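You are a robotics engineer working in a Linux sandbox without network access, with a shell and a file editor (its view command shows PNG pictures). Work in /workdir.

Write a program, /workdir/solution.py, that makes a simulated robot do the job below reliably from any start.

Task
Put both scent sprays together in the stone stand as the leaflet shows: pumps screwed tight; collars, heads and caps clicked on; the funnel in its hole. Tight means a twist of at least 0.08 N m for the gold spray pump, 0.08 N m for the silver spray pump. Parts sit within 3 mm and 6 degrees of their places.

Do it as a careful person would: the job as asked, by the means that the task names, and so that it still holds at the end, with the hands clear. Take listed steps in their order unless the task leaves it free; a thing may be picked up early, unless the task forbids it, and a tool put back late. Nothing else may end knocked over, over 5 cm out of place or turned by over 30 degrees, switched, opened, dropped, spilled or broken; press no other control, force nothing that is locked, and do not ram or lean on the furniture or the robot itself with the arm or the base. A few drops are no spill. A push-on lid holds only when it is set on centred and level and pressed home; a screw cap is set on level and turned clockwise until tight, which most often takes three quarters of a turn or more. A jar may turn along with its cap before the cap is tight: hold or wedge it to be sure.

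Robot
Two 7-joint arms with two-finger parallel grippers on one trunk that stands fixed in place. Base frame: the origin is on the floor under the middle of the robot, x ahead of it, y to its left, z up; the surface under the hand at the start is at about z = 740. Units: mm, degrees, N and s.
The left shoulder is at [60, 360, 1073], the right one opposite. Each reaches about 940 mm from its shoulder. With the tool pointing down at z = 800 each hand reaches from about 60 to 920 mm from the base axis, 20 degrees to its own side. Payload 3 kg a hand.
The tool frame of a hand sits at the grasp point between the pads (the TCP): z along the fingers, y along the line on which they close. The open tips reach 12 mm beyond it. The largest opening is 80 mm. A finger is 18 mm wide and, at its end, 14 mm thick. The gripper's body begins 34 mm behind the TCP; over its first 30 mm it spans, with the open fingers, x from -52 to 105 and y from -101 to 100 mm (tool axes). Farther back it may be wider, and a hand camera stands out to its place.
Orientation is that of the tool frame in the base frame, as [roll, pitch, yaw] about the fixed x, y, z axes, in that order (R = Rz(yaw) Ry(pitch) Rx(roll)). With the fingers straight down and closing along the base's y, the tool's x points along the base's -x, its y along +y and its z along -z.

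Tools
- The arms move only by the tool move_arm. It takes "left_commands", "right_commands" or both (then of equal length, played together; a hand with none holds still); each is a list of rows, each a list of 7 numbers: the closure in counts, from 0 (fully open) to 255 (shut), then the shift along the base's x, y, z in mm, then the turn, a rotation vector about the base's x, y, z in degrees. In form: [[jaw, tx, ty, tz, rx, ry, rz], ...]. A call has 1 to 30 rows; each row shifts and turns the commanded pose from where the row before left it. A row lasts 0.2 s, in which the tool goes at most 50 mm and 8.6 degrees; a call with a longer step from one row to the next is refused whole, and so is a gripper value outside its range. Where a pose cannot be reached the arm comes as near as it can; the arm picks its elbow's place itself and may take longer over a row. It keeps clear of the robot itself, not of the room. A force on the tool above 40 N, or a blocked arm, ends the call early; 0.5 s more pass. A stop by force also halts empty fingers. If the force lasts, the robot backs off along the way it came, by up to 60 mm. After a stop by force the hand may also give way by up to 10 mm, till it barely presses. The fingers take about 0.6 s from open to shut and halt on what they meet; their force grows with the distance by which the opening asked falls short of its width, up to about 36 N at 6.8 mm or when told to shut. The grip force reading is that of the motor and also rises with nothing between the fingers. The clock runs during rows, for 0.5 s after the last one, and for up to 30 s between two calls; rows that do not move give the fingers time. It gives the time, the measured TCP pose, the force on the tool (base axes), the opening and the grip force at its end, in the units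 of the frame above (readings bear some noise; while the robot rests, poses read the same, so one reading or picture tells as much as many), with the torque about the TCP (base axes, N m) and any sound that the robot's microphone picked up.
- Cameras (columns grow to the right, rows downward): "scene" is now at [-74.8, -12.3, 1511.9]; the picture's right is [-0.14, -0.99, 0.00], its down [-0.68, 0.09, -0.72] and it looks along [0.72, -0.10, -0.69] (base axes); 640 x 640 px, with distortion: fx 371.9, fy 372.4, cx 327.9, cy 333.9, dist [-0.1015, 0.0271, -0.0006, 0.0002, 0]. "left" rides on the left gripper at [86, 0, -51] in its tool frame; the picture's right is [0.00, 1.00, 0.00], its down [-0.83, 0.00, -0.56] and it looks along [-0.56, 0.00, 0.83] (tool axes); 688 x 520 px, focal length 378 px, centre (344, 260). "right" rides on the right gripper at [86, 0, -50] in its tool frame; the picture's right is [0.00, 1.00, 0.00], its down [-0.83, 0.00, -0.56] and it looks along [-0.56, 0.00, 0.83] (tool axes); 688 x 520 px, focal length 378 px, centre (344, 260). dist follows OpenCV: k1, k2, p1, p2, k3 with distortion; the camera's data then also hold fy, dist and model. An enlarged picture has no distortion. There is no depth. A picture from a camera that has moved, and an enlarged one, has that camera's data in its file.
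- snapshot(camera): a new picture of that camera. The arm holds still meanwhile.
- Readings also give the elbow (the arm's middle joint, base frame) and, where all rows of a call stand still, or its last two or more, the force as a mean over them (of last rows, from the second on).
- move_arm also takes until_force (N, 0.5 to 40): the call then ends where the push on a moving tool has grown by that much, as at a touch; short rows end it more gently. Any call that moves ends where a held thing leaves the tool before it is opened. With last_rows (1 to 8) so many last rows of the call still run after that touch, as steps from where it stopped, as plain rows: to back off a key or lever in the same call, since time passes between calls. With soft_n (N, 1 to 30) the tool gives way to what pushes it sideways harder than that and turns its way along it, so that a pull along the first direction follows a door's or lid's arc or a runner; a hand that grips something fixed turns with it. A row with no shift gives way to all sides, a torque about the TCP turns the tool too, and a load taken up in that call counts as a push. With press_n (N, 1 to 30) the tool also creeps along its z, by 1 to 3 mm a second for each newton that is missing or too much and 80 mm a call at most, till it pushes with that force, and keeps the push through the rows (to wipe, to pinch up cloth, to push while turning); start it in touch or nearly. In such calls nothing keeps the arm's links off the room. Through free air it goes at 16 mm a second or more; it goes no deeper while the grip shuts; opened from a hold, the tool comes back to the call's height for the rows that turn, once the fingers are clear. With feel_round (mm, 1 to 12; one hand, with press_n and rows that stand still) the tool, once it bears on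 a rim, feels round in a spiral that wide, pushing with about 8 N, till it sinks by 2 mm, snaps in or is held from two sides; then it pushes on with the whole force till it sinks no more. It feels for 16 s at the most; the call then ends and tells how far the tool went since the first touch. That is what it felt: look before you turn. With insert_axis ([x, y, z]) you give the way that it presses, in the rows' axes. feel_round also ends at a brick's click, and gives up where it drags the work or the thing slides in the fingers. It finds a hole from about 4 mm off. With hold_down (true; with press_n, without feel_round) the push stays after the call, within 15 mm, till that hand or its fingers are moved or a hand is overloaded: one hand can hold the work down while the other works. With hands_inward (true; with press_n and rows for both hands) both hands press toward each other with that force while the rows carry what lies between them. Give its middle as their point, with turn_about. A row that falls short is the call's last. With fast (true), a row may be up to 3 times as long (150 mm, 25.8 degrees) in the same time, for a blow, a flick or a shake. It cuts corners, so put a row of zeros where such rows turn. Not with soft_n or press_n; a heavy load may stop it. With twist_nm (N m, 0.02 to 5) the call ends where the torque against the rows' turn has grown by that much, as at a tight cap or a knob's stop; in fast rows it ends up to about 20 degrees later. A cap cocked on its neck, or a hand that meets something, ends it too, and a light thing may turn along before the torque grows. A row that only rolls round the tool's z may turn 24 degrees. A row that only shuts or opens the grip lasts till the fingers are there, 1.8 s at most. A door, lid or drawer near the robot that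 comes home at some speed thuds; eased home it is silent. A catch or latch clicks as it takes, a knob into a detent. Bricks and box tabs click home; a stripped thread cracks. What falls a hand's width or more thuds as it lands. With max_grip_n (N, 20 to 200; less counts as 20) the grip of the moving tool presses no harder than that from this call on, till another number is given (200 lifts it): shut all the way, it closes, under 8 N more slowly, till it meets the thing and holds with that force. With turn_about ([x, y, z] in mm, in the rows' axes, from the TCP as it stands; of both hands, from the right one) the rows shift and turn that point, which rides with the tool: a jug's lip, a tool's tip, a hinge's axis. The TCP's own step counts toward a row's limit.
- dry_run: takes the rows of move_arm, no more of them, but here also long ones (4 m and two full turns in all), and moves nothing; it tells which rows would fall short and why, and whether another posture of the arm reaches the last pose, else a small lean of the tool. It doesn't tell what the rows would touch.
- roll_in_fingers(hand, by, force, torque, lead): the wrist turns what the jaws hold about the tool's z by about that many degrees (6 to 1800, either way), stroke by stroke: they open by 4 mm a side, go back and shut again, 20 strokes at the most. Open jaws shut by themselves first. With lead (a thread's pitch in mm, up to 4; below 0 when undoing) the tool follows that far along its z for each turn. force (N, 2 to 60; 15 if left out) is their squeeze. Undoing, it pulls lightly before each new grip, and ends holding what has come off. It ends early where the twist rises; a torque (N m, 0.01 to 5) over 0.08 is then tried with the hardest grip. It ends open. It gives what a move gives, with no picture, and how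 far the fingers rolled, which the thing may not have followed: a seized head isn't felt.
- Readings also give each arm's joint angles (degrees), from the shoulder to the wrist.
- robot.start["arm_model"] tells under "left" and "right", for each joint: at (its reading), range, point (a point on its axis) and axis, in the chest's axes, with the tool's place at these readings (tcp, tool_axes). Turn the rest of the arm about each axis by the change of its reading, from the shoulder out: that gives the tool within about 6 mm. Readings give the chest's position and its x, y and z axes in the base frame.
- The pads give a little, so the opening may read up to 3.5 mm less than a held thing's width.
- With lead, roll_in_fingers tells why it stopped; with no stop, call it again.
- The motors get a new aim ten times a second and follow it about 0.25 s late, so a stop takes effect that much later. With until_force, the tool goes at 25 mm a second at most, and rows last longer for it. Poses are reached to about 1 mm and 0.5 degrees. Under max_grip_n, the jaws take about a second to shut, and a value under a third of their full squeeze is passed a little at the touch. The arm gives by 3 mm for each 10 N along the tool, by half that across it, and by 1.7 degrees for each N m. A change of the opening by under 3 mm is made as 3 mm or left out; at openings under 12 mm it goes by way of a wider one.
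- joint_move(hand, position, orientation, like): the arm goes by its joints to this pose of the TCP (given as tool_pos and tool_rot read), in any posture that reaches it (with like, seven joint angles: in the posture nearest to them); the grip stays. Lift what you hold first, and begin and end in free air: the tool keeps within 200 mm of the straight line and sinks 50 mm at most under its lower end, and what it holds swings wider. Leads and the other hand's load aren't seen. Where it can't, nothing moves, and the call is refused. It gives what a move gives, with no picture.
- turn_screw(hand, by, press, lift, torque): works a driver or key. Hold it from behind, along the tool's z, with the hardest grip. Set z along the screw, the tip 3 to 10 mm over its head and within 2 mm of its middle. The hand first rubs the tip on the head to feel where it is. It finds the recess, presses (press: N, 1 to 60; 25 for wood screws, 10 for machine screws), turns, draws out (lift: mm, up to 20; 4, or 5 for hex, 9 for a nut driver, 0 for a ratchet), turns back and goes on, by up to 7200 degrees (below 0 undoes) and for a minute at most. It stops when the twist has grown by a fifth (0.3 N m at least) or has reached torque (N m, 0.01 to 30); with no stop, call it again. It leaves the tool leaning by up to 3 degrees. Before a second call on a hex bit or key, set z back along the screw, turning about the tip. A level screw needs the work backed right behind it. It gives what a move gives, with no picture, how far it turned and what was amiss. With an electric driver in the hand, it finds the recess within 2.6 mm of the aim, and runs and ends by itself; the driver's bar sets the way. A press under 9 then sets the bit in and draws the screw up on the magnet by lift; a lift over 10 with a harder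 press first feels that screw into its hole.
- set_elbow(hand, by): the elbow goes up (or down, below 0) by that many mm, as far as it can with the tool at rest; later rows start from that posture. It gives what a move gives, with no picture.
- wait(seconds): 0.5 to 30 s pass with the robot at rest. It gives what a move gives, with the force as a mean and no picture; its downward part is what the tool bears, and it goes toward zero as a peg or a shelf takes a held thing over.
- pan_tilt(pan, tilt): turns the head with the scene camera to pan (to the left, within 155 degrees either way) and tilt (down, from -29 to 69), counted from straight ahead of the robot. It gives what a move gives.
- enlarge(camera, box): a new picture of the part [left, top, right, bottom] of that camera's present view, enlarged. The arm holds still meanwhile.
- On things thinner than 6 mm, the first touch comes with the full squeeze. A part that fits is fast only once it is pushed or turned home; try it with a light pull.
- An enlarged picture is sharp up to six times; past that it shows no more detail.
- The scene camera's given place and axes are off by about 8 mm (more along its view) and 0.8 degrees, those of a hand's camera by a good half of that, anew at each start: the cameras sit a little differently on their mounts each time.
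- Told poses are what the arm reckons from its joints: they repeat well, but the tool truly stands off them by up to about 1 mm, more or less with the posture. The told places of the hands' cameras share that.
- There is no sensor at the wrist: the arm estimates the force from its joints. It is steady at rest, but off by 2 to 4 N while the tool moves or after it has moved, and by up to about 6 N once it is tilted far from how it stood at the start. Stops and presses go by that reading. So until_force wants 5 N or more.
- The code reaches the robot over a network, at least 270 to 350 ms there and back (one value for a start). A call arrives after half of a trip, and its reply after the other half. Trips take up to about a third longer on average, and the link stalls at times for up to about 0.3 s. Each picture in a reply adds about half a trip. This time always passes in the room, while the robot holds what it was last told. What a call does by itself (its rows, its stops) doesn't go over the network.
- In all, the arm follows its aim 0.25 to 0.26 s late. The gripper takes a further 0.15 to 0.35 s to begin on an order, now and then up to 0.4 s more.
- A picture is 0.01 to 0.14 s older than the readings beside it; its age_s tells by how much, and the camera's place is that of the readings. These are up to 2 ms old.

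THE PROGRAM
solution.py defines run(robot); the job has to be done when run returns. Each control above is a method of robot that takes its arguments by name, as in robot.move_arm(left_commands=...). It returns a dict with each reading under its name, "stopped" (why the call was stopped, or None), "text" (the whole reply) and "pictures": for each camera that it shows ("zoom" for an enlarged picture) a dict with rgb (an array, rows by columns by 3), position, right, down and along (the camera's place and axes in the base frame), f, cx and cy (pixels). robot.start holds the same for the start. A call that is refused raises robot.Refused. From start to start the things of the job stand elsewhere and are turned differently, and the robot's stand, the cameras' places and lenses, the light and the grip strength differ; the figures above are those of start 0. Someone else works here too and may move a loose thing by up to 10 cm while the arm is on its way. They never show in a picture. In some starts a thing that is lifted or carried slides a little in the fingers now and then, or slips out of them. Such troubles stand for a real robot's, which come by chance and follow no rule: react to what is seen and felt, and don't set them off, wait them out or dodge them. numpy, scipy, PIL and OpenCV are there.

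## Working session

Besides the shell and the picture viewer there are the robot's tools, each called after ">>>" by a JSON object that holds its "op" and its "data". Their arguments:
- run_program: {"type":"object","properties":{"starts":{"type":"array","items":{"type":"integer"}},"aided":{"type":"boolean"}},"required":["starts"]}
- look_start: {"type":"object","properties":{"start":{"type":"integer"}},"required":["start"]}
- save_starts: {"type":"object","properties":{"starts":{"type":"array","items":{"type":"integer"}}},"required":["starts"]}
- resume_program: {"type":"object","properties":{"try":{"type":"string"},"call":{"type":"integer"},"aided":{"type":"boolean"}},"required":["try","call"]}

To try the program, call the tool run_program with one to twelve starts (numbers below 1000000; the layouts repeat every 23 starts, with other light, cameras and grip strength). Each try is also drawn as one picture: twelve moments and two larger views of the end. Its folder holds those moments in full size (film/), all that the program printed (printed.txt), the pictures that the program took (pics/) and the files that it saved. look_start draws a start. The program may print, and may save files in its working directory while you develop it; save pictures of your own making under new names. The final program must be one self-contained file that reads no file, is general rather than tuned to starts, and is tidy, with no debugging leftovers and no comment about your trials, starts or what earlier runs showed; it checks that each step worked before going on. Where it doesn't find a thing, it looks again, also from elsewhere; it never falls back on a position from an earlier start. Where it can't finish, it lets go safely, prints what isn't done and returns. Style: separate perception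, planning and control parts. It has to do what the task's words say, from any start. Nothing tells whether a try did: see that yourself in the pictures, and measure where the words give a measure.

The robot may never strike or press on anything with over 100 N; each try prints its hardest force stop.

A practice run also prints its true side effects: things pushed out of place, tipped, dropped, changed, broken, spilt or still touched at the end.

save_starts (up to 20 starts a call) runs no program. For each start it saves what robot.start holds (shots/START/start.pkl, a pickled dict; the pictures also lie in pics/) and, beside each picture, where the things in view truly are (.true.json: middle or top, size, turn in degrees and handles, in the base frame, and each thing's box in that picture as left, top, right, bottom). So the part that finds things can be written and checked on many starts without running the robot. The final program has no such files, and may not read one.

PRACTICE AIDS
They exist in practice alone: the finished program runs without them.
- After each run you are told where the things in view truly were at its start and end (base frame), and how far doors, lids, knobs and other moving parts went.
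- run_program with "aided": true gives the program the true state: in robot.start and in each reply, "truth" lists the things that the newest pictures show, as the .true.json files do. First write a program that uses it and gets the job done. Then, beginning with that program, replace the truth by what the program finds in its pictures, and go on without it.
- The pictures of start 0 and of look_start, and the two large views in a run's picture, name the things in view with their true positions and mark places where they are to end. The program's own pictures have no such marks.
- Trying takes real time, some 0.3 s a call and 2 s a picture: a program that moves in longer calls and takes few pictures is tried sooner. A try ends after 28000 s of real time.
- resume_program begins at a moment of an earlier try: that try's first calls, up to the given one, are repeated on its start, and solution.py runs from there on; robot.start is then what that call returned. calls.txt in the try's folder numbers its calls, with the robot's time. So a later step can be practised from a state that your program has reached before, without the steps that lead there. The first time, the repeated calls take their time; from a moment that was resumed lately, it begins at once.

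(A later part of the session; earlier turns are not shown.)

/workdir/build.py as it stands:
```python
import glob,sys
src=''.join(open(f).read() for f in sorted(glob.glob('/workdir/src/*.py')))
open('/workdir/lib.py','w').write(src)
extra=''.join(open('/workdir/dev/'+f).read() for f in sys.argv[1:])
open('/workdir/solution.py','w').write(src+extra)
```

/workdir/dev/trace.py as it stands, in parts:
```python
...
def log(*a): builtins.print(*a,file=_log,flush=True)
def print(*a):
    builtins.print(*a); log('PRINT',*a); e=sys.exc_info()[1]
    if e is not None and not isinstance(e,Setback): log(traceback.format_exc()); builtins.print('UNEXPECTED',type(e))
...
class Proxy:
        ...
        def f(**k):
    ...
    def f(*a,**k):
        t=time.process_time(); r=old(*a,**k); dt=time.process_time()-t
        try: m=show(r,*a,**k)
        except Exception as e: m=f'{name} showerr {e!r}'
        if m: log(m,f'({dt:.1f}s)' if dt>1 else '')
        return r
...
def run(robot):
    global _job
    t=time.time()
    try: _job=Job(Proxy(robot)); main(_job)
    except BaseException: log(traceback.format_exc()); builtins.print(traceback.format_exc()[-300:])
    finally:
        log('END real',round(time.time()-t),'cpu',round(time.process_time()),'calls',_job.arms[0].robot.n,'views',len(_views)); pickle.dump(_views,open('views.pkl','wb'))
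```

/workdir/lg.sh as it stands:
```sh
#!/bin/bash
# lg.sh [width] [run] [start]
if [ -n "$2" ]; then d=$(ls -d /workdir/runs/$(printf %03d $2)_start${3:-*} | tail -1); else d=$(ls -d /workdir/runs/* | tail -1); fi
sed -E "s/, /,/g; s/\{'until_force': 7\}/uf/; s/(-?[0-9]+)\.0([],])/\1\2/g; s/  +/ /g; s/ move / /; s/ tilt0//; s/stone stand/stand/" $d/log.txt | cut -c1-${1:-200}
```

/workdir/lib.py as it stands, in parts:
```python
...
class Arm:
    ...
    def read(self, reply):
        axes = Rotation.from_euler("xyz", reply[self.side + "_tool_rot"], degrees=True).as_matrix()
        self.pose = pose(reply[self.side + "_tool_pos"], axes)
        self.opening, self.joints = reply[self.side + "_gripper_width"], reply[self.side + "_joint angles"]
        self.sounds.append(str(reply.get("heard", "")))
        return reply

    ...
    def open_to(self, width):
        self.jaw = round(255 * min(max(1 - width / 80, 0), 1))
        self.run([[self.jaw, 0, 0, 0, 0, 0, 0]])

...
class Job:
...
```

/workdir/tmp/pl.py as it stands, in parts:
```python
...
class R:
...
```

>>> {"op": "run_program", "data": {"starts": [23,26,30,31,36,39,40,41,42,46,47,48], "aided": false}}

```text
start 23: the program ran to its end; ended at 1026 s after 536 calls; force stops 0; side effects: none; picture: runs/030_start23/film.png
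truly, at the start (base frame, mm): stone stand middle [458.0, 128.0, 753.0], turned 124.0 degrees; pink flacon middle [565.0, -83.0, 777.0], turned -10.0 degrees; blue flacon middle [657.0, 56.0, 777.0], turned -151.0 degrees; little funnel middle [735.0, -325.0, 800.0], turned -90.0 degrees; gold spray pump middle [551.0, -290.0, 751.0], turned 81.0 degrees; gold collar middle [718.0, 211.0, 747.0], turned -94.0 degrees; gold spray head middle [766.0, -63.0, 748.0], turned -113.0 degrees; red flacon cap middle [667.0, -328.0, 758.0], turned 179.0 degrees; silver spray pump middle [474.0, -73.0, 751.0], turned 10.0 degrees; silver collar middle [804.0, 332.0, 747.0], turned -63.0 degrees; silver spray head middle [745.0, 102.0, 748.0], turned 163.0 degrees; blue flacon cap middle [707.0, -141.0, 758.0], turned 92.0 degrees; scent spray leaflet middle [918.0, -95.0, 873.0], turned -88.0 degrees
truly, at the end (base frame, mm): stone stand middle [458.0, 128.0, 753.0], turned 124.0 degrees; pink flacon middle [487.0, 85.0, 785.0], turned 33.0 degrees; blue flacon middle [449.0, 142.0, 785.0], turned -146.0 degrees; little funnel middle [420.0, 187.0, 769.0], turned -90.0 degrees; gold collar middle [487.0, 85.0, 818.0], turned -109.0 degrees; red flacon cap middle [487.0, 85.0, 833.0], turned 105.0 degrees; silver spray pump middle [449.0, 142.0, 798.0], turned -104.0 degrees; silver collar middle [449.0, 142.0, 818.0], turned -139.0 degrees; silver spray head middle [449.0, 142.0, 835.0], turned 150.0 degrees; blue flacon cap middle [449.0, 142.0, 833.0], turned 115.0 degrees
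blue cap: it slipped out of the fingers
Both sprays are put together.

start 26: the program ran to its end; ended at 991 s after 484 calls; force stops 0; side effects: none; picture: runs/030_start26/film.png
truly, at the start (base frame, mm): stone stand middle [520.0, 100.0, 753.0], turned 32.0 degrees; pink flacon middle [591.0, 332.0, 777.0], turned 6.0 degrees; blue flacon middle [730.0, 351.0, 777.0], turned 168.0 degrees; little funnel middle [735.0, -225.0, 800.0], turned -90.0 degrees; gold spray pump middle [597.0, -111.0, 751.0], turned 27.0 degrees; gold collar middle [687.0, 69.0, 747.0], turned -34.0 degrees; gold spray head middle [758.0, 134.0, 748.0], turned -117.0 degrees; red flacon cap middle [666.0, -214.0, 758.0], turned 51.0 degrees; silver spray pump middle [456.0, -86.0, 751.0], turned 21.0 degrees; silver collar middle [494.0, 307.0, 747.0], turned -7.0 degrees; silver spray head middle [737.0, 8.0, 748.0], turned -38.0 degrees; blue flacon cap middle [671.0, -313.0, 758.0], turned 61.0 degrees
truly, at the end (base frame, mm): stone stand middle [520.0, 100.0, 753.0], turned 31.0 degrees; pink flacon middle [476.0, 73.0, 785.0], turned 31.0 degrees; blue flacon middle [536.0, 110.0, 785.0], turned 31.0 degrees; little funnel middle [580.0, 137.0, 768.0], turned -166.0 degrees; gold spray pump middle [476.0, 73.0, 798.0], turned -113.0 degrees; gold collar middle [476.0, 73.0, 818.0], turned -65.0 degrees; gold spray head middle [476.0, 73.0, 835.0], turned -133.0 degrees; red flacon cap middle [476.0, 73.0, 833.0], turned -14.0 degrees; silver spray pump middle [536.0, 110.0, 798.0], turned -106.0 degrees; silver collar middle [536.0, 110.0, 818.0], turned -31.0 degrees; silver spray head middle [536.0, 110.0, 835.0], turned -83.0 degrees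; blue flacon cap middle [536.0, 110.0, 833.0], turned 105.0 degrees
Both sprays are put together.

start 30: the program ran to its end; ended at 898 s after 481 calls; force stops 0; side effects: none; picture: runs/030_start30/film.png
truly, at the start (base frame, mm): stone stand middle [508.0, 64.0, 753.0], turned 171.0 degrees; pink flacon middle [627.0, 188.0, 777.0], turned -7.0 degrees; blue flacon middle [769.0, 370.0, 777.0], turned 16.0 degrees; little funnel middle [785.0, -275.0, 800.0], turned -90.0 degrees; gold spray pump middle [673.0, 44.0, 751.0], turned 113.0 degrees; gold collar middle [711.0, 134.0, 747.0], turned 90.0 degrees; gold spray head middle [733.0, -21.0, 748.0], turned 132.0 degrees; red flacon cap middle [686.0, -157.0, 758.0], turned 78.0 degrees; silver spray pump middle [767.0, 53.0, 751.0], turned 62.0 degrees; silver collar middle [706.0, 340.0, 747.0], turned 144.0 degrees; silver spray head middle [590.0, -19.0, 748.0], turned -173.0 degrees; blue flacon cap middle [712.0, -71.0, 758.0], turned -123.0 degrees
truly, at the end (base frame, mm): stone stand middle [508.0, 64.0, 753.0], turned 171.0 degrees; pink flacon middle [560.0, 56.0, 785.0], turned -9.0 degrees; blue flacon middle [490.0, 66.0, 785.0], turned 81.0 degrees; little funnel middle [439.0, 75.0, 768.0], turned -106.0 degrees; gold spray pump middle [560.0, 56.0, 798.0], turned 120.0 degrees; gold collar middle [560.0, 56.0, 818.0], turned 75.0 degrees; gold spray head middle [560.0, 56.0, 835.0], turned 177.0 degrees; red flacon cap middle [560.0, 56.0, 833.0], turned 124.0 degrees; silver spray pump middle [490.0, 66.0, 798.0], turned -105.0 degrees; silver collar middle [490.0, 66.0, 818.0], turned 117.0 degrees; silver spray head middle [490.0, 66.0, 835.0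], turned -145.0 degrees; blue flacon cap middle [490.0, 66.0, 833.0], turned -120.0 degrees
Both sprays are put together.

start 31: the program ran to its end; ended at 1027 s after 547 calls; force stops 0; side effects: none; picture: runs/030_start31/film.png
truly, at the start (base frame, mm): stone stand middle [711.0, 71.0, 753.0], turned 171.0 degrees; pink flacon middle [596.0, 232.0, 777.0], turned 72.0 degrees; blue flacon middle [733.0, 297.0, 777.0], turned 102.0 degrees; little funnel middle [735.0, -225.0, 800.0], turned -90.0 degrees; gold spray pump middle [518.0, 72.0, 751.0], turned -146.0 degrees; gold collar middle [438.0, 232.0, 747.0], turned 109.0 degrees; gold spray head middle [518.0, 284.0, 748.0], turned 38.0 degrees; red flacon cap middle [626.0, -237.0, 758.0], turned 92.0 degrees; silver spray pump middle [568.0, -45.0, 751.0], turned -103.0 degrees; silver collar middle [790.0, 234.0, 747.0], turned -36.0 degrees; silver spray head middle [737.0, 164.0, 748.0], turned -110.0 degrees; blue flacon cap middle [780.0, -70.0, 758.0], turned -5.0 degrees
truly, at the end (base frame, mm): stone stand middle [712.0, 71.0, 753.0], turned 170.0 degrees; pink flacon middle [763.0, 63.0, 785.0], turned 170.0 degrees; blue flacon middle [694.0, 73.0, 785.0], turned 170.0 degrees; little funnel middle [643.0, 83.0, 768.0], turned -77.0 degrees; gold collar middle [763.0, 63.0, 818.0], turned -9.0 degrees; red flacon cap middle [763.0, 63.0, 833.0], turned 105.0 degrees; silver spray pump middle [694.0, 73.0, 798.0], turned -31.0 degrees; silver collar middle [694.0, 73.0, 818.0], turned -75.0 degrees; silver spray head middle [694.0, 73.0, 836.0], turned -124.0 degrees; blue flacon cap middle [694.0, 73.0, 833.0], turned 45.0 degrees
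blue cap: it slipped out of the fingers
Both sprays are put together.

start 36: the program ran to its end; ended at 925 s after 518 calls; force stops 0; side effects: none; picture: runs/030_start36/film.png
truly, at the start (base frame, mm): stone stand middle [709.0, -14.0, 753.0], turned -141.0 degrees; pink flacon middle [855.0, 323.0, 777.0], turned -125.0 degrees; blue flacon middle [663.0, 202.0, 777.0], turned 172.0 degrees; little funnel middle [735.0, -275.0, 800.0], turned -90.0 degrees; gold spray pump middle [566.0, -345.0, 751.0], turned 68.0 degrees; gold collar middle [675.0, 265.0, 747.0], turned 164.0 degrees; gold spray head middle [802.0, 111.0, 748.0], turned 40.0 degrees; red flacon cap middle [490.0, -168.0, 758.0], turned 35.0 degrees; silver spray pump middle [537.0, 116.0, 751.0], turned -75.0 degrees; silver collar middle [581.0, 214.0, 747.0], turned 28.0 degrees; silver spray head middle [820.0, 272.0, 748.0], turned 22.0 degrees; blue flacon cap middle [492.0, 10.0, 758.0], turned -90.0 degrees
truly, at the end (base frame, mm): stone stand middle [709.0, -14.0, 753.0], turned -141.0 degrees; pink flacon middle [750.0, 20.0, 785.0], turned -141.0 degrees; blue flacon middle [696.0, -26.0, 785.0], turned 129.0 degrees; little funnel middle [655.0, -58.0, 768.0], turned -29.0 degrees; gold collar middle [750.0, 20.0, 818.0], turned 179.0 degrees; red flacon cap middle [750.0, 20.0, 833.0], turned 81.0 degrees; silver spray pump middle [696.0, -26.0, 798.0], turned -46.0 degrees; silver collar middle [696.0, -26.0, 818.0], turned 57.0 degrees; silver spray head middle [696.0, -26.0, 835.0], turned -8.0 degrees; blue flacon cap middle [696.0, -26.0, 833.0], turned -15.0 degrees
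Both sprays are put together.

start 39: the program ran to its end; ended at 860 s after 482 calls; force stops 0; side effects: none; picture: runs/030_start39/film.png
truly, at the start (base frame, mm): stone stand middle [708.0, -31.0, 753.0], turned 174.0 degrees; pink flacon middle [656.0, 360.0, 777.0], turned -153.0 degrees; blue flacon middle [617.0, 65.0, 777.0], turned -83.0 degrees; little funnel middle [735.0, -225.0, 800.0], turned -90.0 degrees; gold spray pump middle [706.0, 175.0, 751.0], turned 70.0 degrees; gold collar middle [757.0, 267.0, 747.0], turned -22.0 degrees; gold spray head middle [648.0, 199.0, 748.0], turned 99.0 degrees; red flacon cap middle [675.0, -214.0, 758.0], turned -26.0 degrees; silver spray pump middle [510.0, -157.0, 751.0], turned -33.0 degrees; silver collar middle [771.0, 57.0, 747.0], turned 114.0 degrees; silver spray head middle [540.0, 130.0, 748.0], turned 42.0 degrees; blue flacon cap middle [552.0, -70.0, 758.0], turned -136.0 degrees; scent spray leaflet middle [950.0, 111.0, 873.0], turned -96.0 degrees
truly, at the end (base frame, mm): stone stand middle [708.0, -31.0, 753.0], turned 174.0 degrees; pink flacon middle [760.0, -37.0, 785.0], turned -97.0 degrees; blue flacon middle [690.0, -30.0, 785.0], turned -6.0 degrees; little funnel middle [639.0, -24.0, 768.0], turned -60.0 degrees; gold spray pump middle [760.0, -37.0, 798.0], turned -91.0 degrees; gold collar middle [760.0, -37.0, 818.0], turned 7.0 degrees; gold spray head middle [760.0, -37.0, 835.0], turned 145.0 degrees; red flacon cap middle [760.0, -37.0, 833.0], turned 18.0 degrees; silver spray pump middle [690.0, -30.0, 798.0], turned -45.0 degrees; silver collar middle [690.0, -30.0, 818.0], turned 113.0 degrees; silver spray head middle [690.0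, -30.0, 835.0], turned 41.0 degrees; blue flacon cap middle [690.0, -30.0, 833.0], turned -166.0 degrees
Both sprays are put together.

start 40: the program ran to its end; ended at 1147 s after 528 calls; force stops 0; side effects: none; picture: runs/030_start40/film.png
truly, at the start (base frame, mm): stone stand middle [730.0, 135.0, 753.0], turned 86.0 degrees; pink flacon middle [707.0, 368.0, 777.0], turned 179.0 degrees; blue flacon middle [784.0, 279.0, 777.0], turned -27.0 degrees; little funnel middle [785.0, -175.0, 800.0], turned -90.0 degrees; gold spray pump middle [546.0, 87.0, 751.0], turned -163.0 degrees; gold collar middle [605.0, 443.0, 747.0], turned 155.0 degrees; gold spray head middle [593.0, 304.0, 748.0], turned -117.0 degrees; red flacon cap middle [585.0, -144.0, 758.0], turned -165.0 degrees; silver spray pump middle [627.0, -214.0, 751.0], turned 4.0 degrees; silver collar middle [852.0, 305.0, 747.0], turned -165.0 degrees; silver spray head middle [829.0, 207.0, 748.0], turned 176.0 degrees; blue flacon cap middle [648.0, -32.0, 758.0], turned -22.0 degrees
truly, at the end (base frame, mm): stone stand middle [731.0, 135.0, 753.0], turned 86.0 degrees; pink flacon middle [727.0, 83.0, 785.0], turned 175.0 degrees; blue flacon middle [732.0, 153.0, 785.0], turned -95.0 degrees; little funnel middle [736.0, 205.0, 768.0], turned -135.0 degrees; red flacon cap middle [727.0, 83.0, 833.0], turned -150.0 degrees; silver collar middle [732.0, 153.0, 818.0], turned 152.0 degrees; blue flacon cap middle [732.0, 153.0, 833.0], turned -7.0 degrees
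Both sprays are put together.

start 41: the program ran to its end; ended at 952 s after 526 calls; force stops 0; side effects: none; picture: runs/030_start41/film.png
truly, at the start (base frame, mm): stone stand middle [670.0, 48.0, 753.0], turned 93.0 degrees; pink flacon middle [810.0, 129.0, 777.0], turned 169.0 degrees; blue flacon middle [794.0, 218.0, 777.0], turned 44.0 degrees; little funnel middle [785.0, -275.0, 800.0], turned -90.0 degrees; gold spray pump middle [651.0, -148.0, 751.0], turned -59.0 degrees; gold collar middle [631.0, 198.0, 747.0], turned -176.0 degrees; gold spray head middle [643.0, -268.0, 748.0], turned -46.0 degrees; red flacon cap middle [582.0, -3.0, 758.0], turned 125.0 degrees; silver spray pump middle [892.0, -191.0, 751.0], turned 179.0 degrees; silver collar middle [572.0, 249.0, 747.0], turned -97.0 degrees; silver spray head middle [695.0, 239.0, 748.0], turned 139.0 degrees; blue flacon cap middle [824.0, -84.0, 758.0], turned -47.0 degrees
truly, at the end (base frame, mm): stone stand middle [671.0, 48.0, 753.0], turned 93.0 degrees; pink flacon middle [672.0, -3.0, 785.0], turned 93.0 degrees; blue flacon middle [670.0, 66.0, 785.0], turned 3.0 degrees; little funnel middle [667.0, 118.0, 768.0], turned -103.0 degrees; gold spray pump middle [672.0, -3.0, 798.0], turned 105.0 degrees; gold collar middle [672.0, -3.0, 818.0], turned 169.0 degrees; gold spray head middle [672.0, -3.0, 835.0], turned -31.0 degrees; red flacon cap middle [672.0, -3.0, 833.0], turned 79.0 degrees; silver spray pump middle [670.0, 66.0, 798.0], turned -90.0 degrees; silver collar middle [670.0, 66.0, 818.0], turned -114.0 degrees; silver spray head middle [671.0, 65.0, 835.0], turned 124.0 degrees; blue flacon cap middle [670.0, 66.0, 833.0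], turned -17.0 degrees
silver pump: the silver pump isn't where it was
Both sprays are put together.

start 42: the program ran to its end; ended at 954 s after 512 calls; force stops 0; side effects: none; picture: runs/030_start42/film.png
truly, at the start (base frame, mm): stone stand middle [511.0, 151.0, 753.0], turned 170.0 degrees; pink flacon middle [696.0, -67.0, 777.0], turned 145.0 degrees; blue flacon middle [770.0, 100.0, 777.0], turned 70.0 degrees; little funnel middle [735.0, -275.0, 800.0], turned -90.0 degrees; gold spray pump middle [497.0, -117.0, 751.0], turned -2.0 degrees; gold collar middle [508.0, -46.0, 747.0], turned -4.0 degrees; gold spray head middle [545.0, -252.0, 748.0], turned -82.0 degrees; red flacon cap middle [663.0, 3.0, 758.0], turned -66.0 degrees; silver spray pump middle [641.0, -255.0, 751.0], turned 169.0 degrees; silver collar middle [826.0, 367.0, 747.0], turned 95.0 degrees; silver spray head middle [599.0, 321.0, 748.0], turned 93.0 degrees; blue flacon cap middle [617.0, -67.0, 758.0], turned 106.0 degrees; scent spray leaflet middle [962.0, 91.0, 873.0], turned -93.0 degrees
truly, at the end (base frame, mm): stone stand middle [511.0, 151.0, 753.0], turned 170.0 degrees; pink flacon middle [563.0, 142.0, 785.0], turned 170.0 degrees; blue flacon middle [493.0, 154.0, 785.0], turned 80.0 degrees; little funnel middle [442.0, 163.0, 768.0], turned -60.0 degrees; gold collar middle [563.0, 142.0, 818.0], turned -18.0 degrees; red flacon cap middle [563.0, 142.0, 833.0], turned -66.0 degrees; silver spray pump middle [493.0, 154.0, 798.0], turned 0.0 degrees; silver collar middle [493.0, 154.0, 818.0], turned 16.0 degrees; silver spray head middle [493.0, 154.0, 835.0], turned 63.0 degrees; blue flacon cap middle [493.0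, 154.0, 833.0], turned 107.0 degrees
Both sprays are put together.

start 46: the program ran to its end; ended at 1058 s after 562 calls; force stops 0; side effects: none; picture: runs/030_start46/film.png
truly, at the start (base frame, mm): stone stand middle [458.0, 128.0, 753.0], turned 124.0 degrees; pink flacon middle [565.0, -83.0, 777.0], turned -10.0 degrees; blue flacon middle [657.0, 56.0, 777.0], turned -151.0 degrees; little funnel middle [735.0, -325.0, 800.0], turned -90.0 degrees; gold spray pump middle [551.0, -291.0, 751.0], turned 81.0 degrees; gold collar middle [719.0, 211.0, 747.0], turned -94.0 degrees; gold spray head middle [766.0, -63.0, 748.0], turned -113.0 degrees; red flacon cap middle [667.0, -328.0, 758.0], turned 179.0 degrees; silver spray pump middle [474.0, -73.0, 751.0], turned 10.0 degrees; silver collar middle [804.0, 332.0, 747.0], turned -63.0 degrees; silver spray head middle [745.0, 101.0, 748.0], turned 163.0 degrees; blue flacon cap middle [707.0, -142.0, 758.0], turned 92.0 degrees
truly, at the end (base frame, mm): stone stand middle [458.0, 128.0, 753.0], turned 124.0 degrees; pink flacon middle [487.0, 85.0, 785.0], turned 34.0 degrees; blue flacon middle [449.0, 143.0, 785.0], turned -146.0 degrees; little funnel middle [419.0, 186.0, 768.0], turned -90.0 degrees; red flacon cap middle [487.0, 85.0, 833.0], turned 105.0 degrees; silver collar middle [449.0, 143.0, 818.0], turned -141.0 degrees; blue flacon cap middle [449.0, 143.0, 833.0], turned -44.0 degrees
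blue cap: it slipped out of the fingers
Both sprays are put together.

start 47: the program ran to its end; ended at 1029 s after 586 calls; force stops 0; side effects: none; picture: runs/030_start47/film.png
truly, at the start (base frame, mm): stone stand middle [650.0, 65.0, 753.0], turned -95.0 degrees; pink flacon middle [618.0, 256.0, 777.0], turned 24.0 degrees; blue flacon middle [729.0, 230.0, 777.0], turned -123.0 degrees; little funnel middle [735.0, -225.0, 800.0], turned -90.0 degrees; gold spray pump middle [574.0, -85.0, 751.0], turned -47.0 degrees; gold collar middle [737.0, 333.0, 747.0], turned -24.0 degrees; gold spray head middle [572.0, -190.0, 748.0], turned 161.0 degrees; red flacon cap middle [483.0, 71.0, 758.0], turned 81.0 degrees; silver spray pump middle [749.0, -30.0, 751.0], turned 34.0 degrees; silver collar middle [743.0, 130.0, 747.0], turned 63.0 degrees; silver spray head middle [639.0, -222.0, 748.0], turned 168.0 degrees; blue flacon cap middle [741.0, 70.0, 758.0], turned 80.0 degrees; scent spray leaflet middle [933.0, 131.0, 873.0], turned -100.0 degrees
truly, at the end (base frame, mm): stone stand middle [651.0, 65.0, 753.0], turned -95.0 degrees; pink flacon middle [655.0, 117.0, 785.0], turned -5.0 degrees; blue flacon middle [649.0, 48.0, 785.0], turned 85.0 degrees; little funnel middle [645.0, -5.0, 768.0], turned -58.0 degrees; gold collar middle [655.0, 117.0, 818.0], turned -45.0 degrees; red flacon cap middle [655.0, 117.0, 833.0], turned 98.0 degrees; silver spray pump middle [649.0, 48.0, 798.0], turned 60.0 degrees; silver collar middle [649.0, 48.0, 818.0], turned 89.0 degrees; silver spray head middle [649.0, 48.0, 835.0], turned -148.0 degrees; blue flacon cap middle [649.0, 48.0, 833.0], turned 135.0 degrees
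blue flacon: it slipped out of the fingers
blue flacon: it can't be made out between the fingers
Both sprays are put together.

start 48: the program ran to its end; ended at 944 s after 511 calls; force stops 0; side effects: none; picture: runs/030_start48/film.png
truly, at the start (base frame, mm): stone stand middle [420.0, 17.0, 753.0], turned 5.0 degrees; pink flacon middle [717.0, 235.0, 777.0], turned -49.0 degrees; blue flacon middle [691.0, 48.0, 777.0], turned -72.0 degrees; little funnel middle [735.0, -225.0, 800.0], turned -90.0 degrees; gold spray pump middle [554.0, -172.0, 751.0], turned 125.0 degrees; gold collar middle [567.0, 408.0, 747.0], turned 81.0 degrees; gold spray head middle [699.0, 133.0, 748.0], turned 65.0 degrees; red flacon cap middle [801.0, -89.0, 758.0], turned 164.0 degrees; silver spray pump middle [775.0, 19.0, 751.0], turned 160.0 degrees; silver collar middle [636.0, 472.0, 747.0], turned -125.0 degrees; silver spray head middle [686.0, 386.0, 748.0], turned -169.0 degrees; blue flacon cap middle [649.0, -291.0, 758.0], turned -61.0 degrees
truly, at the end (base frame, mm): stone stand middle [420.0, 17.0, 753.0], turned 5.0 degrees; pink flacon middle [369.0, 13.0, 785.0], turned -85.0 degrees; blue flacon middle [438.0, 18.0, 785.0], turned -175.0 degrees; little funnel middle [490.0, 23.0, 768.0], turned 165.0 degrees; gold spray pump middle [369.0, 13.0, 798.0], turned 135.0 degrees; gold collar middle [369.0, 13.0, 818.0], turned 35.0 degrees; gold spray head middle [369.0, 13.0, 836.0], turned 34.0 degrees; red flacon cap middle [369.0, 13.0, 833.0], turned -150.0 degrees; silver spray pump middle [438.0, 18.0, 798.0], turned -104.0 degrees; silver collar middle [438.0, 18.0, 818.0], turned 174.0 degrees; silver spray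 head middle [438.0, 18.0, 835.0], turned 146.0 degrees; blue flacon cap middle [438.0, 18.0, 833.0], turned -15.0 degrees
Both sprays are put together.
```

```bash
cd /workdir && cat > tmp/verify.py <<'E'
import glob,re,sys
for d in sorted(glob.glob(f'/workdir/runs/{int(sys.argv[1]):03d}_*')):
    L=open(d+'/log.txt').read().split('\n'); out=[]; cur=None; snap=''; rolls=[]
    for l in L:
        m=re.match(r'== approach (.*\w)',l)
        if m and m.group(1)!=cur: cur=m.group(1)
        if l.startswith(' taken'): snap=''; rolls=[]
        if "'heard'" in l:
            h=re.search(r"'heard': ([^}]*)",l).group(1); f=re.search(r"press_n': (\d+)",l)
            snap+=('S' if 'snap' in h else '?'+h[:14])+(f.group(1) if f else '')
        if 'roll ' in l and 'fingers rolled' in l:
            rolls.append(re.search(r"fingers rolled': (-?\d+)",l).group(1)+('T' if 'torque asked' in l else 't' if 'STOP' in l else ''))
        m=re.match(r' seated (\w+ ?\w*) v\d+ s([\d.]+) (\w+) \[ *([-\d.]+) +([-\d.]+) +([-\d.]+)',l)
        if m and (snap or rolls or 'pump' not in m.group(1)):
            n=m.group(1).split(); out.append(f"{n[0][0]}{n[-1][:3]} {snap}{'/'.join(rolls)} {float(m.group(5)):.1f}"); snap=''; rolls=[]
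    print(d[-7:],' | '.join(out))
E
python3 tmp/verify.py 30; grep -l Traceback runs/030*/log.txt
```

```text
start23 pfla  0.5 | bfla  1.0 | gpum 912T/48T/49T 0.5 | spum 893T/55T/56T 0.1 | gcol S18 0.6 | scol S24 0.3 | ghea S18 1.2 | shea S24 0.1 | rcap S18 3.1 | bcap S24 0.3 | ffun  1.3
start26 pfla  0.2 | bfla  0.1 | gpum 943/90/90/90/90/39T/55T 0.5 | spum 944T/90/78T/90 0.1 | gcol S18 0.4 | scol S18 0.4 | ghea S18 0.3 | shea S18 0.2 | rcap S18 2.7 | bcap S18 3.2 | ffun  -0.3
start30 pfla  0.8 | bfla  0.9 | gpum 940T/49T/59T 0.1 | spum 921T/49T/49T 1.5 | gcol S18 0.1 | scol S18 0.0 | ghea S18 0.3 | shea S18 0.3 | rcap S18 0.1 | bcap S18 0.8 | ffun  -0.2
start31 pfla  0.9 | bfla  0.7 | gpum 929T/48T/90/38T 0.1 | spum 922T/49T/49T 0.5 | gcol S18 0.3 | scol S24 0.5 | ghea S18 0.6 | shea S18 1.3 | rcap S18 0.7 | bcap S18 0.3 | ffun  0.2
start36 pfla  0.1 | bfla  0.0 | gpum 915T/23T/23T 0.2 | spum 928T/49T/28T -0.2 | gcol S24 0.5 | scol S24 0.4 | ghea S18 0.5 | shea S18 0.3 | rcap S18 -0.0 | bcap S18 3.3 | ffun  -0.7
start39 pfla  1.0 | bfla  1.1 | gpum 912T/35T/12T 0.4 | spum 922T/20T/30T 0.4 | gcol S18 0.6 | scol S18 -0.1 | ghea S18 0.4 | shea S18 0.0 | rcap S24 3.5 | bcap S24 0.0 | ffun  0.0
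start40 pfla  1.0 | bfla  0.7 | gpum 979/90/90/90/90/72T/55T 0.6 | spum 954/90/70T/90/90/90/90/90 0.9 | gcol S18 0.6 | scol S24 0.5 | ghea S24 1.3 | shea S24 0.3 | rcap S24 3.4 | bcap S24 -0.3 | ffun  -0.8
start41 pfla  0.1 | bfla  0.1 | gpum 931T/90/62T/78T 0.9 | spum 830/90/30T/55T 0.6 | gcol S18 0.6 | scol S24 0.4 | ghea S24 0.3 | shea S24 0.6 | rcap S24 0.8 | bcap S18 0.5 | ffun  -0.4
start42 pfla  0.4 | bfla  0.1 | gpum 883T/55T/56T 0.5 | spum 946T/55T/55T 0.2 | gcol S18 0.5 | scol S24 0.2 | ghea S18 0.3 | shea S24 0.2 | rcap S24 3.3 | bcap S24 0.1 | ffun  -0.4
start46 pfla  0.8 | bfla  1.3 | gpum 885/40T/28T/34T 0.3 | spum 893T/55T/28T -0.1 | gcol S18 0.6 | scol S18 0.0 | ghea S18 0.4 | shea S18 0.1 | rcap S18 2.8 | bcap S18 0.2 | ffun  -1.2
start47 pfla  0.9 | bfla  -0.1 | gpum 893T/27T/24T 0.1 | spum 935T/55T/49T -0.4 | gcol S24 0.6 | scol S18 0.0 | ghea S24 0.4 | shea S24 0.5 | rcap S18 2.6 | bcap S18 2.4 | ffun  -0.7
start48 pfla  0.3 | bfla  1.2 | gpum 926T/2T/12T 0.9 | spum 932T/35T/23T -0.7 | gcol S18 0.1 | scol S18 -0.1 | ghea S18 1.2 | shea S18 0.3 | rcap S18 0.5 | bcap S18 0.8 | ffun  -0.2
```

View /workdir/runs/030_start40/film.png

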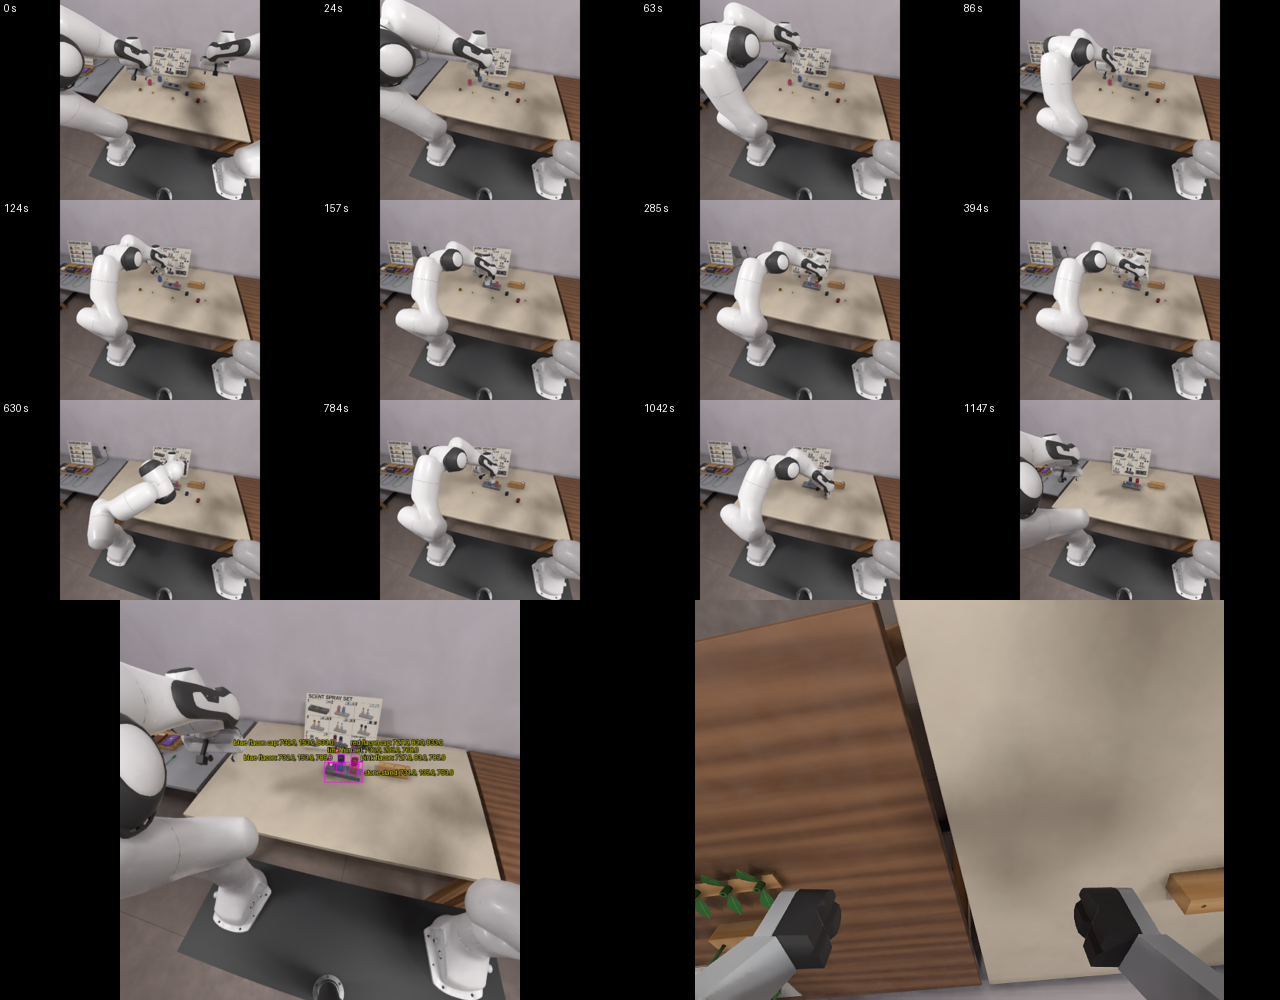

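```bash
cd /workdir && ./lg.sh 330 30 40 | grep -E "roll [lr]|tighten" | sed -E 's/ q\[[^]]*\]//' | head -24; grep -n "roll_in\|twist_nm" dev/*.py | cut -c1-200 | head -20; grep -h -i "roll_in" runs/030_start40/calls.txt | head -5 | cut -c1-400
```

```text
== tighten left gold pump
 [285] roll l {'by': 979,'force': 20,'torque': 0.2,'lead': 2.0} -> [726.1,83.1,827.4] F[-0.4,1.8,-0.3] w31.6 {'fingers rolled': 979,'strokes': 7}
 [303] roll l {'by': 90,'force': 20,'torque': 0.2,'lead': 0.2} -> [725.6,82.6,827.2] F[-1,1.5,-0.5] w32.3 {'fingers rolled': 90,'strokes': 2}
 [331] roll l {'by': 90,'force': 20,'torque': 0.2,'lead': 0.2} -> [724.4,82.4,827.4] F[-0.9,2.2,0.6] w32.6 {'fingers rolled': 90,'strokes': 3}
 [356] roll l {'by': 90,'force': 20,'torque': 0.2,'lead': 0.2} -> [725.9,82.8,827.4] F[0.1,1.4,-0.3] w32.3 {'fingers rolled': 90,'strokes': 2}
 [371] roll l {'by': 90,'force': 20,'torque': 0.2,'lead': 0.2} -> [726.2,82.8,828.1] F[-0.3,2.9,0.3] w32.3 {'fingers rolled': 90,'strokes': 2}
 [394] roll l {'by': 90,'force': 20,'torque': 0.2,'lead': 0.2} -> [725.7,82.9,828] F[-0.6,1.5,-1.2] w32.3 STOP the twist at the wrist rose to the torque asked for {'fingers rolled': 72,'strokes': 2}
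 [410] roll l {'by': 90,'force': 20,'torque': 0.2,'lead': 0.2} -> [725.3,82.7,828.5] F[0.2,1.8,0.6] w32.0 STOP the twist at the wrist rose to the torque asked for {'fingers rolled': 55,'strokes': 2}
== tighten left silver pump
 [557] roll l {'by': 954,'force': 20,'torque': 0.2,'lead': 2.0} -> [731.1,153.9,825.4] F[0.8,1.1,-1.4] w32.3 {'fingers rolled': 954,'strokes': 8}
 [566] roll l {'by': 90,'force': 20,'torque': 0.2,'lead': 0.2} -> [732,152.6,825.1] F[-0.4,2,-1.1] w32.3 {'fingers rolled': 90,'strokes': 2}
 [589] roll l {'by': 90,'force': 20,'torque': 0.2,'lead': 0.2} -> [731.7,152.9,824.7] F[-0.7,0.5,0.3] w32.3 STOP the twist at the wrist rose to the torque asked for {'fingers rolled': 70,'strokes': 2}
 [608] roll l {'by': 90,'force': 20,'torque': 0.2,'lead': 0.2} -> [731.1,153.3,824.8] F[0.3,1.4,3.2] w32.3 {'fingers rolled': 90,'strokes': 3}
 [630] roll l {'by': 90,'force': 20,'torque': 0.2,'lead': 0.2} -> [731.1,153,824.7] F[0.9,1.4,0.1] w32.3 {'fingers rolled': 90,'strokes': 2}
 [645] roll l {'by': 90,'force': 20,'torque': 0.2,'lead': 0.2} -> [730.3,152.5,824.6] F[-2,1.2,-0.6] w32.3 {'fingers rolled': 90,'strokes': 2}
 [668] roll l {'by': 90,'force': 20,'torque': 0.2,'lead': 0.2} -> [730.4,152.3,824.6] F[-0.5,3.5,0.2] w32.3 {'fingers rolled': 90,'strokes': 2}
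 [684] roll l {'by': 90,'force': 20,'torque': 0.2,'lead': 0.2} -> [730.7,152.7,824.5] F[-1.9,1.7,0.3] w32.3 {'fingers rolled': 90,'strokes': 2}
dev/e6.py:6:        r=x.call('roll_in_fingers',hand=h,by=720,force=20,torque=0.12,lead=2.5); log(r['text'].split('\n')[-3:]); x.cmd[h]=x.pose(h); x.shot(h,'post'); tr(x,n); tr(x,'pink flacon'); tr(x,'
177 284.8 s roll_in_fingers
178 302.9 s roll_in_fingers
179 331.1 s roll_in_fingers
180 355.6 s roll_in_fingers
181 371.1 s roll_in_fingers
```

```bash
cd /workdir && cat > dev/torque.py <<'E'

class _Done(BaseException): pass
_tighten=Job.tighten
def _measure(s,arm,part):
    ok=_tighten(s,arm,part); R=arm.robot
    arm.open_to(0); arm.run([[255,0,0,0,0,0,0]]*4)
    def rd(tag):
        r=R.wait(seconds=0.6); arm.read(r); R.snapshot(camera=arm.side)
        t=R.truth.get(part.name,{}); b=R.truth.get(part.base.name,{})
        builtins.print(tag,'Mz',r[arm.side+'_moment'][2],'grip',r[arm.side+'_grip_force'],'hand',round(r[arm.side+'_tool_rot'][2],1),'pump',t.get('yaw'),'flacon',b.get('yaw'),file=_log,flush=True)
    rd('M 0')
    for d in [-3]*5+[3]*14:
        R.move_arm(**{arm.side+'_commands':[[255,0,0,0,0,0,d]]}); rd(f'M {d}')
    raise _Done()
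Job.tighten=_measure
E
python3 build.py trace.py torque.py && echo built
```

```text
built
```

>>> {"op": "run_program", "data": {"starts": [40,26,48], "aided": true}}

```text
start 40: the program ran to its end; ended at 2306 s after 485 calls; force stops 0; side effects: none; picture: runs/031_start40/film.png
truly, at the start (base frame, mm): stone stand middle [730.0, 135.0, 753.0], turned 86.0 degrees; pink flacon middle [707.0, 368.0, 777.0], turned 179.0 degrees; blue flacon middle [784.0, 279.0, 777.0], turned -27.0 degrees; little funnel middle [785.0, -175.0, 800.0], turned -90.0 degrees; gold spray pump middle [546.0, 87.0, 751.0], turned -163.0 degrees; gold collar middle [605.0, 443.0, 747.0], turned 155.0 degrees; gold spray head middle [593.0, 304.0, 748.0], turned -117.0 degrees; red flacon cap middle [585.0, -144.0, 758.0], turned -165.0 degrees; silver spray pump middle [627.0, -214.0, 751.0], turned 4.0 degrees; silver collar middle [852.0, 305.0, 747.0], turned -165.0 degrees; silver spray head middle [829.0, 207.0, 748.0], turned 176.0 degrees; blue flacon cap middle [648.0, -32.0, 758.0], turned -22.0 degrees
truly, at the end (base frame, mm): stone stand middle [730.0, 135.0, 753.0], turned 85.0 degrees; pink flacon middle [725.0, 83.0, 785.0], turned 175.0 degrees; blue flacon middle [732.0, 153.0, 785.0], turned -95.0 degrees; little funnel middle [785.0, -175.0, 800.0], turned -90.0 degrees; gold spray pump middle [725.0, 83.0, 798.0], turned 43.0 degrees; gold collar middle [605.0, 443.0, 747.0], turned 155.0 degrees; gold spray head middle [593.0, 304.0, 748.0], turned -117.0 degrees; red flacon cap middle [585.0, -144.0, 758.0], turned -165.0 degrees; silver spray pump middle [627.0, -214.0, 751.0], turned 4.0 degrees; silver collar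 middle [852.0, 305.0, 747.0], turned -165.0 degrees; silver spray head middle [829.0, 207.0, 748.0], turned 176.0 degrees; blue flacon cap middle [648.0, -32.0, 758.0], turned -22.0 degrees
gold pump: list index out of range
UNEXPECTED <class 'IndexError'>
gold pump: list index out of range
UNEXPECTED <class 'IndexError'>
gold pump: list index out of range
UNEXPECTED <class 'IndexError'>
gold pump: list index out of range
UNEXPECTED <class 'IndexError'>
gold pump: list index out of range
UNEXPECTED <class 'IndexError'>
gold pump: list index out of range
UNEXPECTED <class 'IndexError'>
gold pump: list index out of range
UNEXPECTED <class 'IndexError'>
gold pump: list index out of range
UNEXPECTED <class 'IndexError'>
gold pump: list index out of range
UNEXPECTED <class 'IndexError'>
gold pump: list index out of range
UNEXPECTED <class 'IndexError'>
gold pump: list index out of range
UNEXPECTED <class 'IndexError'>
gold pump: list index out of range
UNEXPECTED <class 'IndexError'>
gold pump: list index out of range
UNEXPECTED <class 'IndexError'>
Not done: gold pump, silver pump, gold collar, silver collar, gold head, silver head, red cap, blue cap, funnel

start 26: the program ran to its end; ended at 2603 s after 523 calls; force stops 0; side effects: none; picture: runs/031_start26/film.png
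truly, at the start (base frame, mm): stone stand middle [520.0, 100.0, 753.0], turned 32.0 degrees; pink flacon middle [591.0, 332.0, 777.0], turned 6.0 degrees; blue flacon middle [730.0, 351.0, 777.0], turned 168.0 degrees; little funnel middle [735.0, -225.0, 800.0], turned -90.0 degrees; gold spray pump middle [597.0, -111.0, 751.0], turned 27.0 degrees; gold collar middle [687.0, 69.0, 747.0], turned -34.0 degrees; gold spray head middle [758.0, 134.0, 748.0], turned -117.0 degrees; red flacon cap middle [666.0, -214.0, 758.0], turned 51.0 degrees; silver spray pump middle [456.0, -86.0, 751.0], turned 21.0 degrees; silver collar middle [494.0, 307.0, 747.0], turned -7.0 degrees; silver spray head middle [737.0, 8.0, 748.0], turned -38.0 degrees; blue flacon cap middle [671.0, -313.0, 758.0], turned 61.0 degrees
truly, at the end (base frame, mm): stone stand middle [520.0, 100.0, 753.0], turned 30.0 degrees; pink flacon middle [475.0, 74.0, 785.0], turned 28.0 degrees; blue flacon middle [535.0, 109.0, 785.0], turned 120.0 degrees; little funnel middle [735.0, -225.0, 800.0], turned -90.0 degrees; gold spray pump middle [475.0, 74.0, 798.0], turned -143.0 degrees; gold collar middle [687.0, 69.0, 747.0], turned -34.0 degrees; gold spray head middle [758.0, 134.0, 748.0], turned -117.0 degrees; red flacon cap middle [666.0, -214.0, 758.0], turned 51.0 degrees; silver spray pump middle [456.0, -86.0, 751.0], turned 21.0 degrees; silver collar middle [494.0, 307.0, 747.0], turned -7.0 degrees; silver spray head middle [737.0, 8.0, 748.0], turned -38.0 degrees; blue flacon cap middle [671.0, -313.0, 758.0], turned 61.0 degrees
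gold pump: list index out of range
UNEXPECTED <class 'IndexError'>
gold pump: list index out of range
UNEXPECTED <class 'IndexError'>
gold pump: list index out of range
UNEXPECTED <class 'IndexError'>
gold pump: list index out of range
UNEXPECTED <class 'IndexError'>
gold pump: list index out of range
UNEXPECTED <class 'IndexError'>
gold pump: list index out of range
UNEXPECTED <class 'IndexError'>
gold pump: list index out of range
UNEXPECTED <class 'IndexError'>
gold pump: list index out of range
UNEXPECTED <class 'IndexError'>
gold pump: list index out of range
UNEXPECTED <class 'IndexError'>
gold pump: list index out of range
UNEXPECTED <class 'IndexError'>
gold pump: list index out of range
UNEXPECTED <class 'IndexError'>
gold pump: list index out of range
UNEXPECTED <class 'IndexError'>
gold pump: list index out of range
UNEXPECTED <class 'IndexError'>
Not done: gold pump, silver pump, gold collar, silver collar, gold head, silver head, red cap, blue cap, funnel

start 48: the program ran to its end; ended at 1261 s after 445 calls; force stops 0; side effects: none; picture: runs/031_start48/film.png
truly, at the start (base frame, mm): stone stand middle [420.0, 17.0, 753.0], turned 5.0 degrees; pink flacon middle [717.0, 235.0, 777.0], turned -49.0 degrees; blue flacon middle [691.0, 48.0, 777.0], turned -72.0 degrees; little funnel middle [735.0, -225.0, 800.0], turned -90.0 degrees; gold spray pump middle [554.0, -172.0, 751.0], turned 125.0 degrees; gold collar middle [567.0, 408.0, 747.0], turned 81.0 degrees; gold spray head middle [699.0, 133.0, 748.0], turned 65.0 degrees; red flacon cap middle [801.0, -89.0, 758.0], turned 164.0 degrees; silver spray pump middle [775.0, 19.0, 751.0], turned 160.0 degrees; silver collar middle [636.0, 472.0, 747.0], turned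 -125.0 degrees; silver spray head middle [686.0, 386.0, 748.0], turned -169.0 degrees; blue flacon cap middle [649.0, -291.0, 758.0], turned -61.0 degrees
truly, at the end (base frame, mm): stone stand middle [420.0, 18.0, 753.0], turned 4.0 degrees; pink flacon middle [367.0, 14.0, 785.0], turned -86.0 degrees; blue flacon middle [438.0, 18.0, 785.0], turned -176.0 degrees; little funnel middle [735.0, -225.0, 800.0], turned -90.0 degrees; gold spray pump middle [367.0, 14.0, 798.0], turned 60.0 degrees; gold collar middle [567.0, 408.0, 747.0], turned 81.0 degrees; gold spray head middle [699.0, 133.0, 748.0], turned 65.0 degrees; red flacon cap middle [801.0, -89.0, 758.0], turned 164.0 degrees; silver spray pump middle [775.0, 19.0, 751.0], turned 160.0 degrees; silver collar middle [636.0, 472.0, 747.0], turned -125.0 degrees; silver spray head middle [686.0, 386.0, 748.0], turned -169.0 degrees; blue flacon cap middle [649.0, -291.0, 758.0], turned -61.0 degrees
gold pump: list index out of range
UNEXPECTED <class 'IndexError'>
gold pump: list index out of range
UNEXPECTED <class 'IndexError'>
gold pump: list index out of range
UNEXPECTED <class 'IndexError'>
gold pump: list index out of range
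UNEXPECTED <class 'IndexError'>
gold pump: list index out of range
UNEXPECTED <class 'IndexError'>
gold pump: list index out of range
UNEXPECTED <class 'IndexError'>
gold pump: list index out of range
UNEXPECTED <class 'IndexError'>
gold pump: list index out of range
UNEXPECTED <class 'IndexError'>
gold pump: list index out of range
UNEXPECTED <class 'IndexError'>
gold pump: list index out of range
UNEXPECTED <class 'IndexError'>
gold pump: list index out of range
UNEXPECTED <class 'IndexError'>
gold pump: list index out of range
UNEXPECTED <class 'IndexError'>
gold pump: list index out of range
UNEXPECTED <class 'IndexError'>
Not done: gold pump, silver pump, gold collar, silver collar, gold head, silver head, red cap, blue cap, funnel
```

```bash
cd /workdir && cat > dev/torque.py <<'E'

class _Done(BaseException): pass
_tighten=Job.tighten
def _measure(s,arm,part):
    ok=_tighten(s,arm,part); R=arm.robot
    try:
        arm.open_to(0); arm.run([[255,0,0,0,0,0,0]]*4)
        def rd(tag):
            r=R.r.wait(seconds=0.6); arm.read(r); R.snapshot(camera=arm.side)
            t=R.truth.get(part.name,{}); b=R.truth.get(part.base.name,{})
            log(tag,'Mz',r[arm.side+'_moment'][2],'grip',r[arm.side+'_grip_force'],'hand',round(r[arm.side+'_tool_rot'][2],1),'pump',t.get('yaw'),'flacon',b.get('yaw'))
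        rd('MM 0')
        for d in [-3]*5+[3]*14:
            R.move_arm(**{arm.side+'_commands':[[255,0,0,0,0,0,d]]}); rd(f'MM {d}')
    except Exception: log(traceback.format_exc())
    raise _Done()
Job.tighten=_measure
E
python3 build.py trace.py torque.py && echo built
```

```text
built
```

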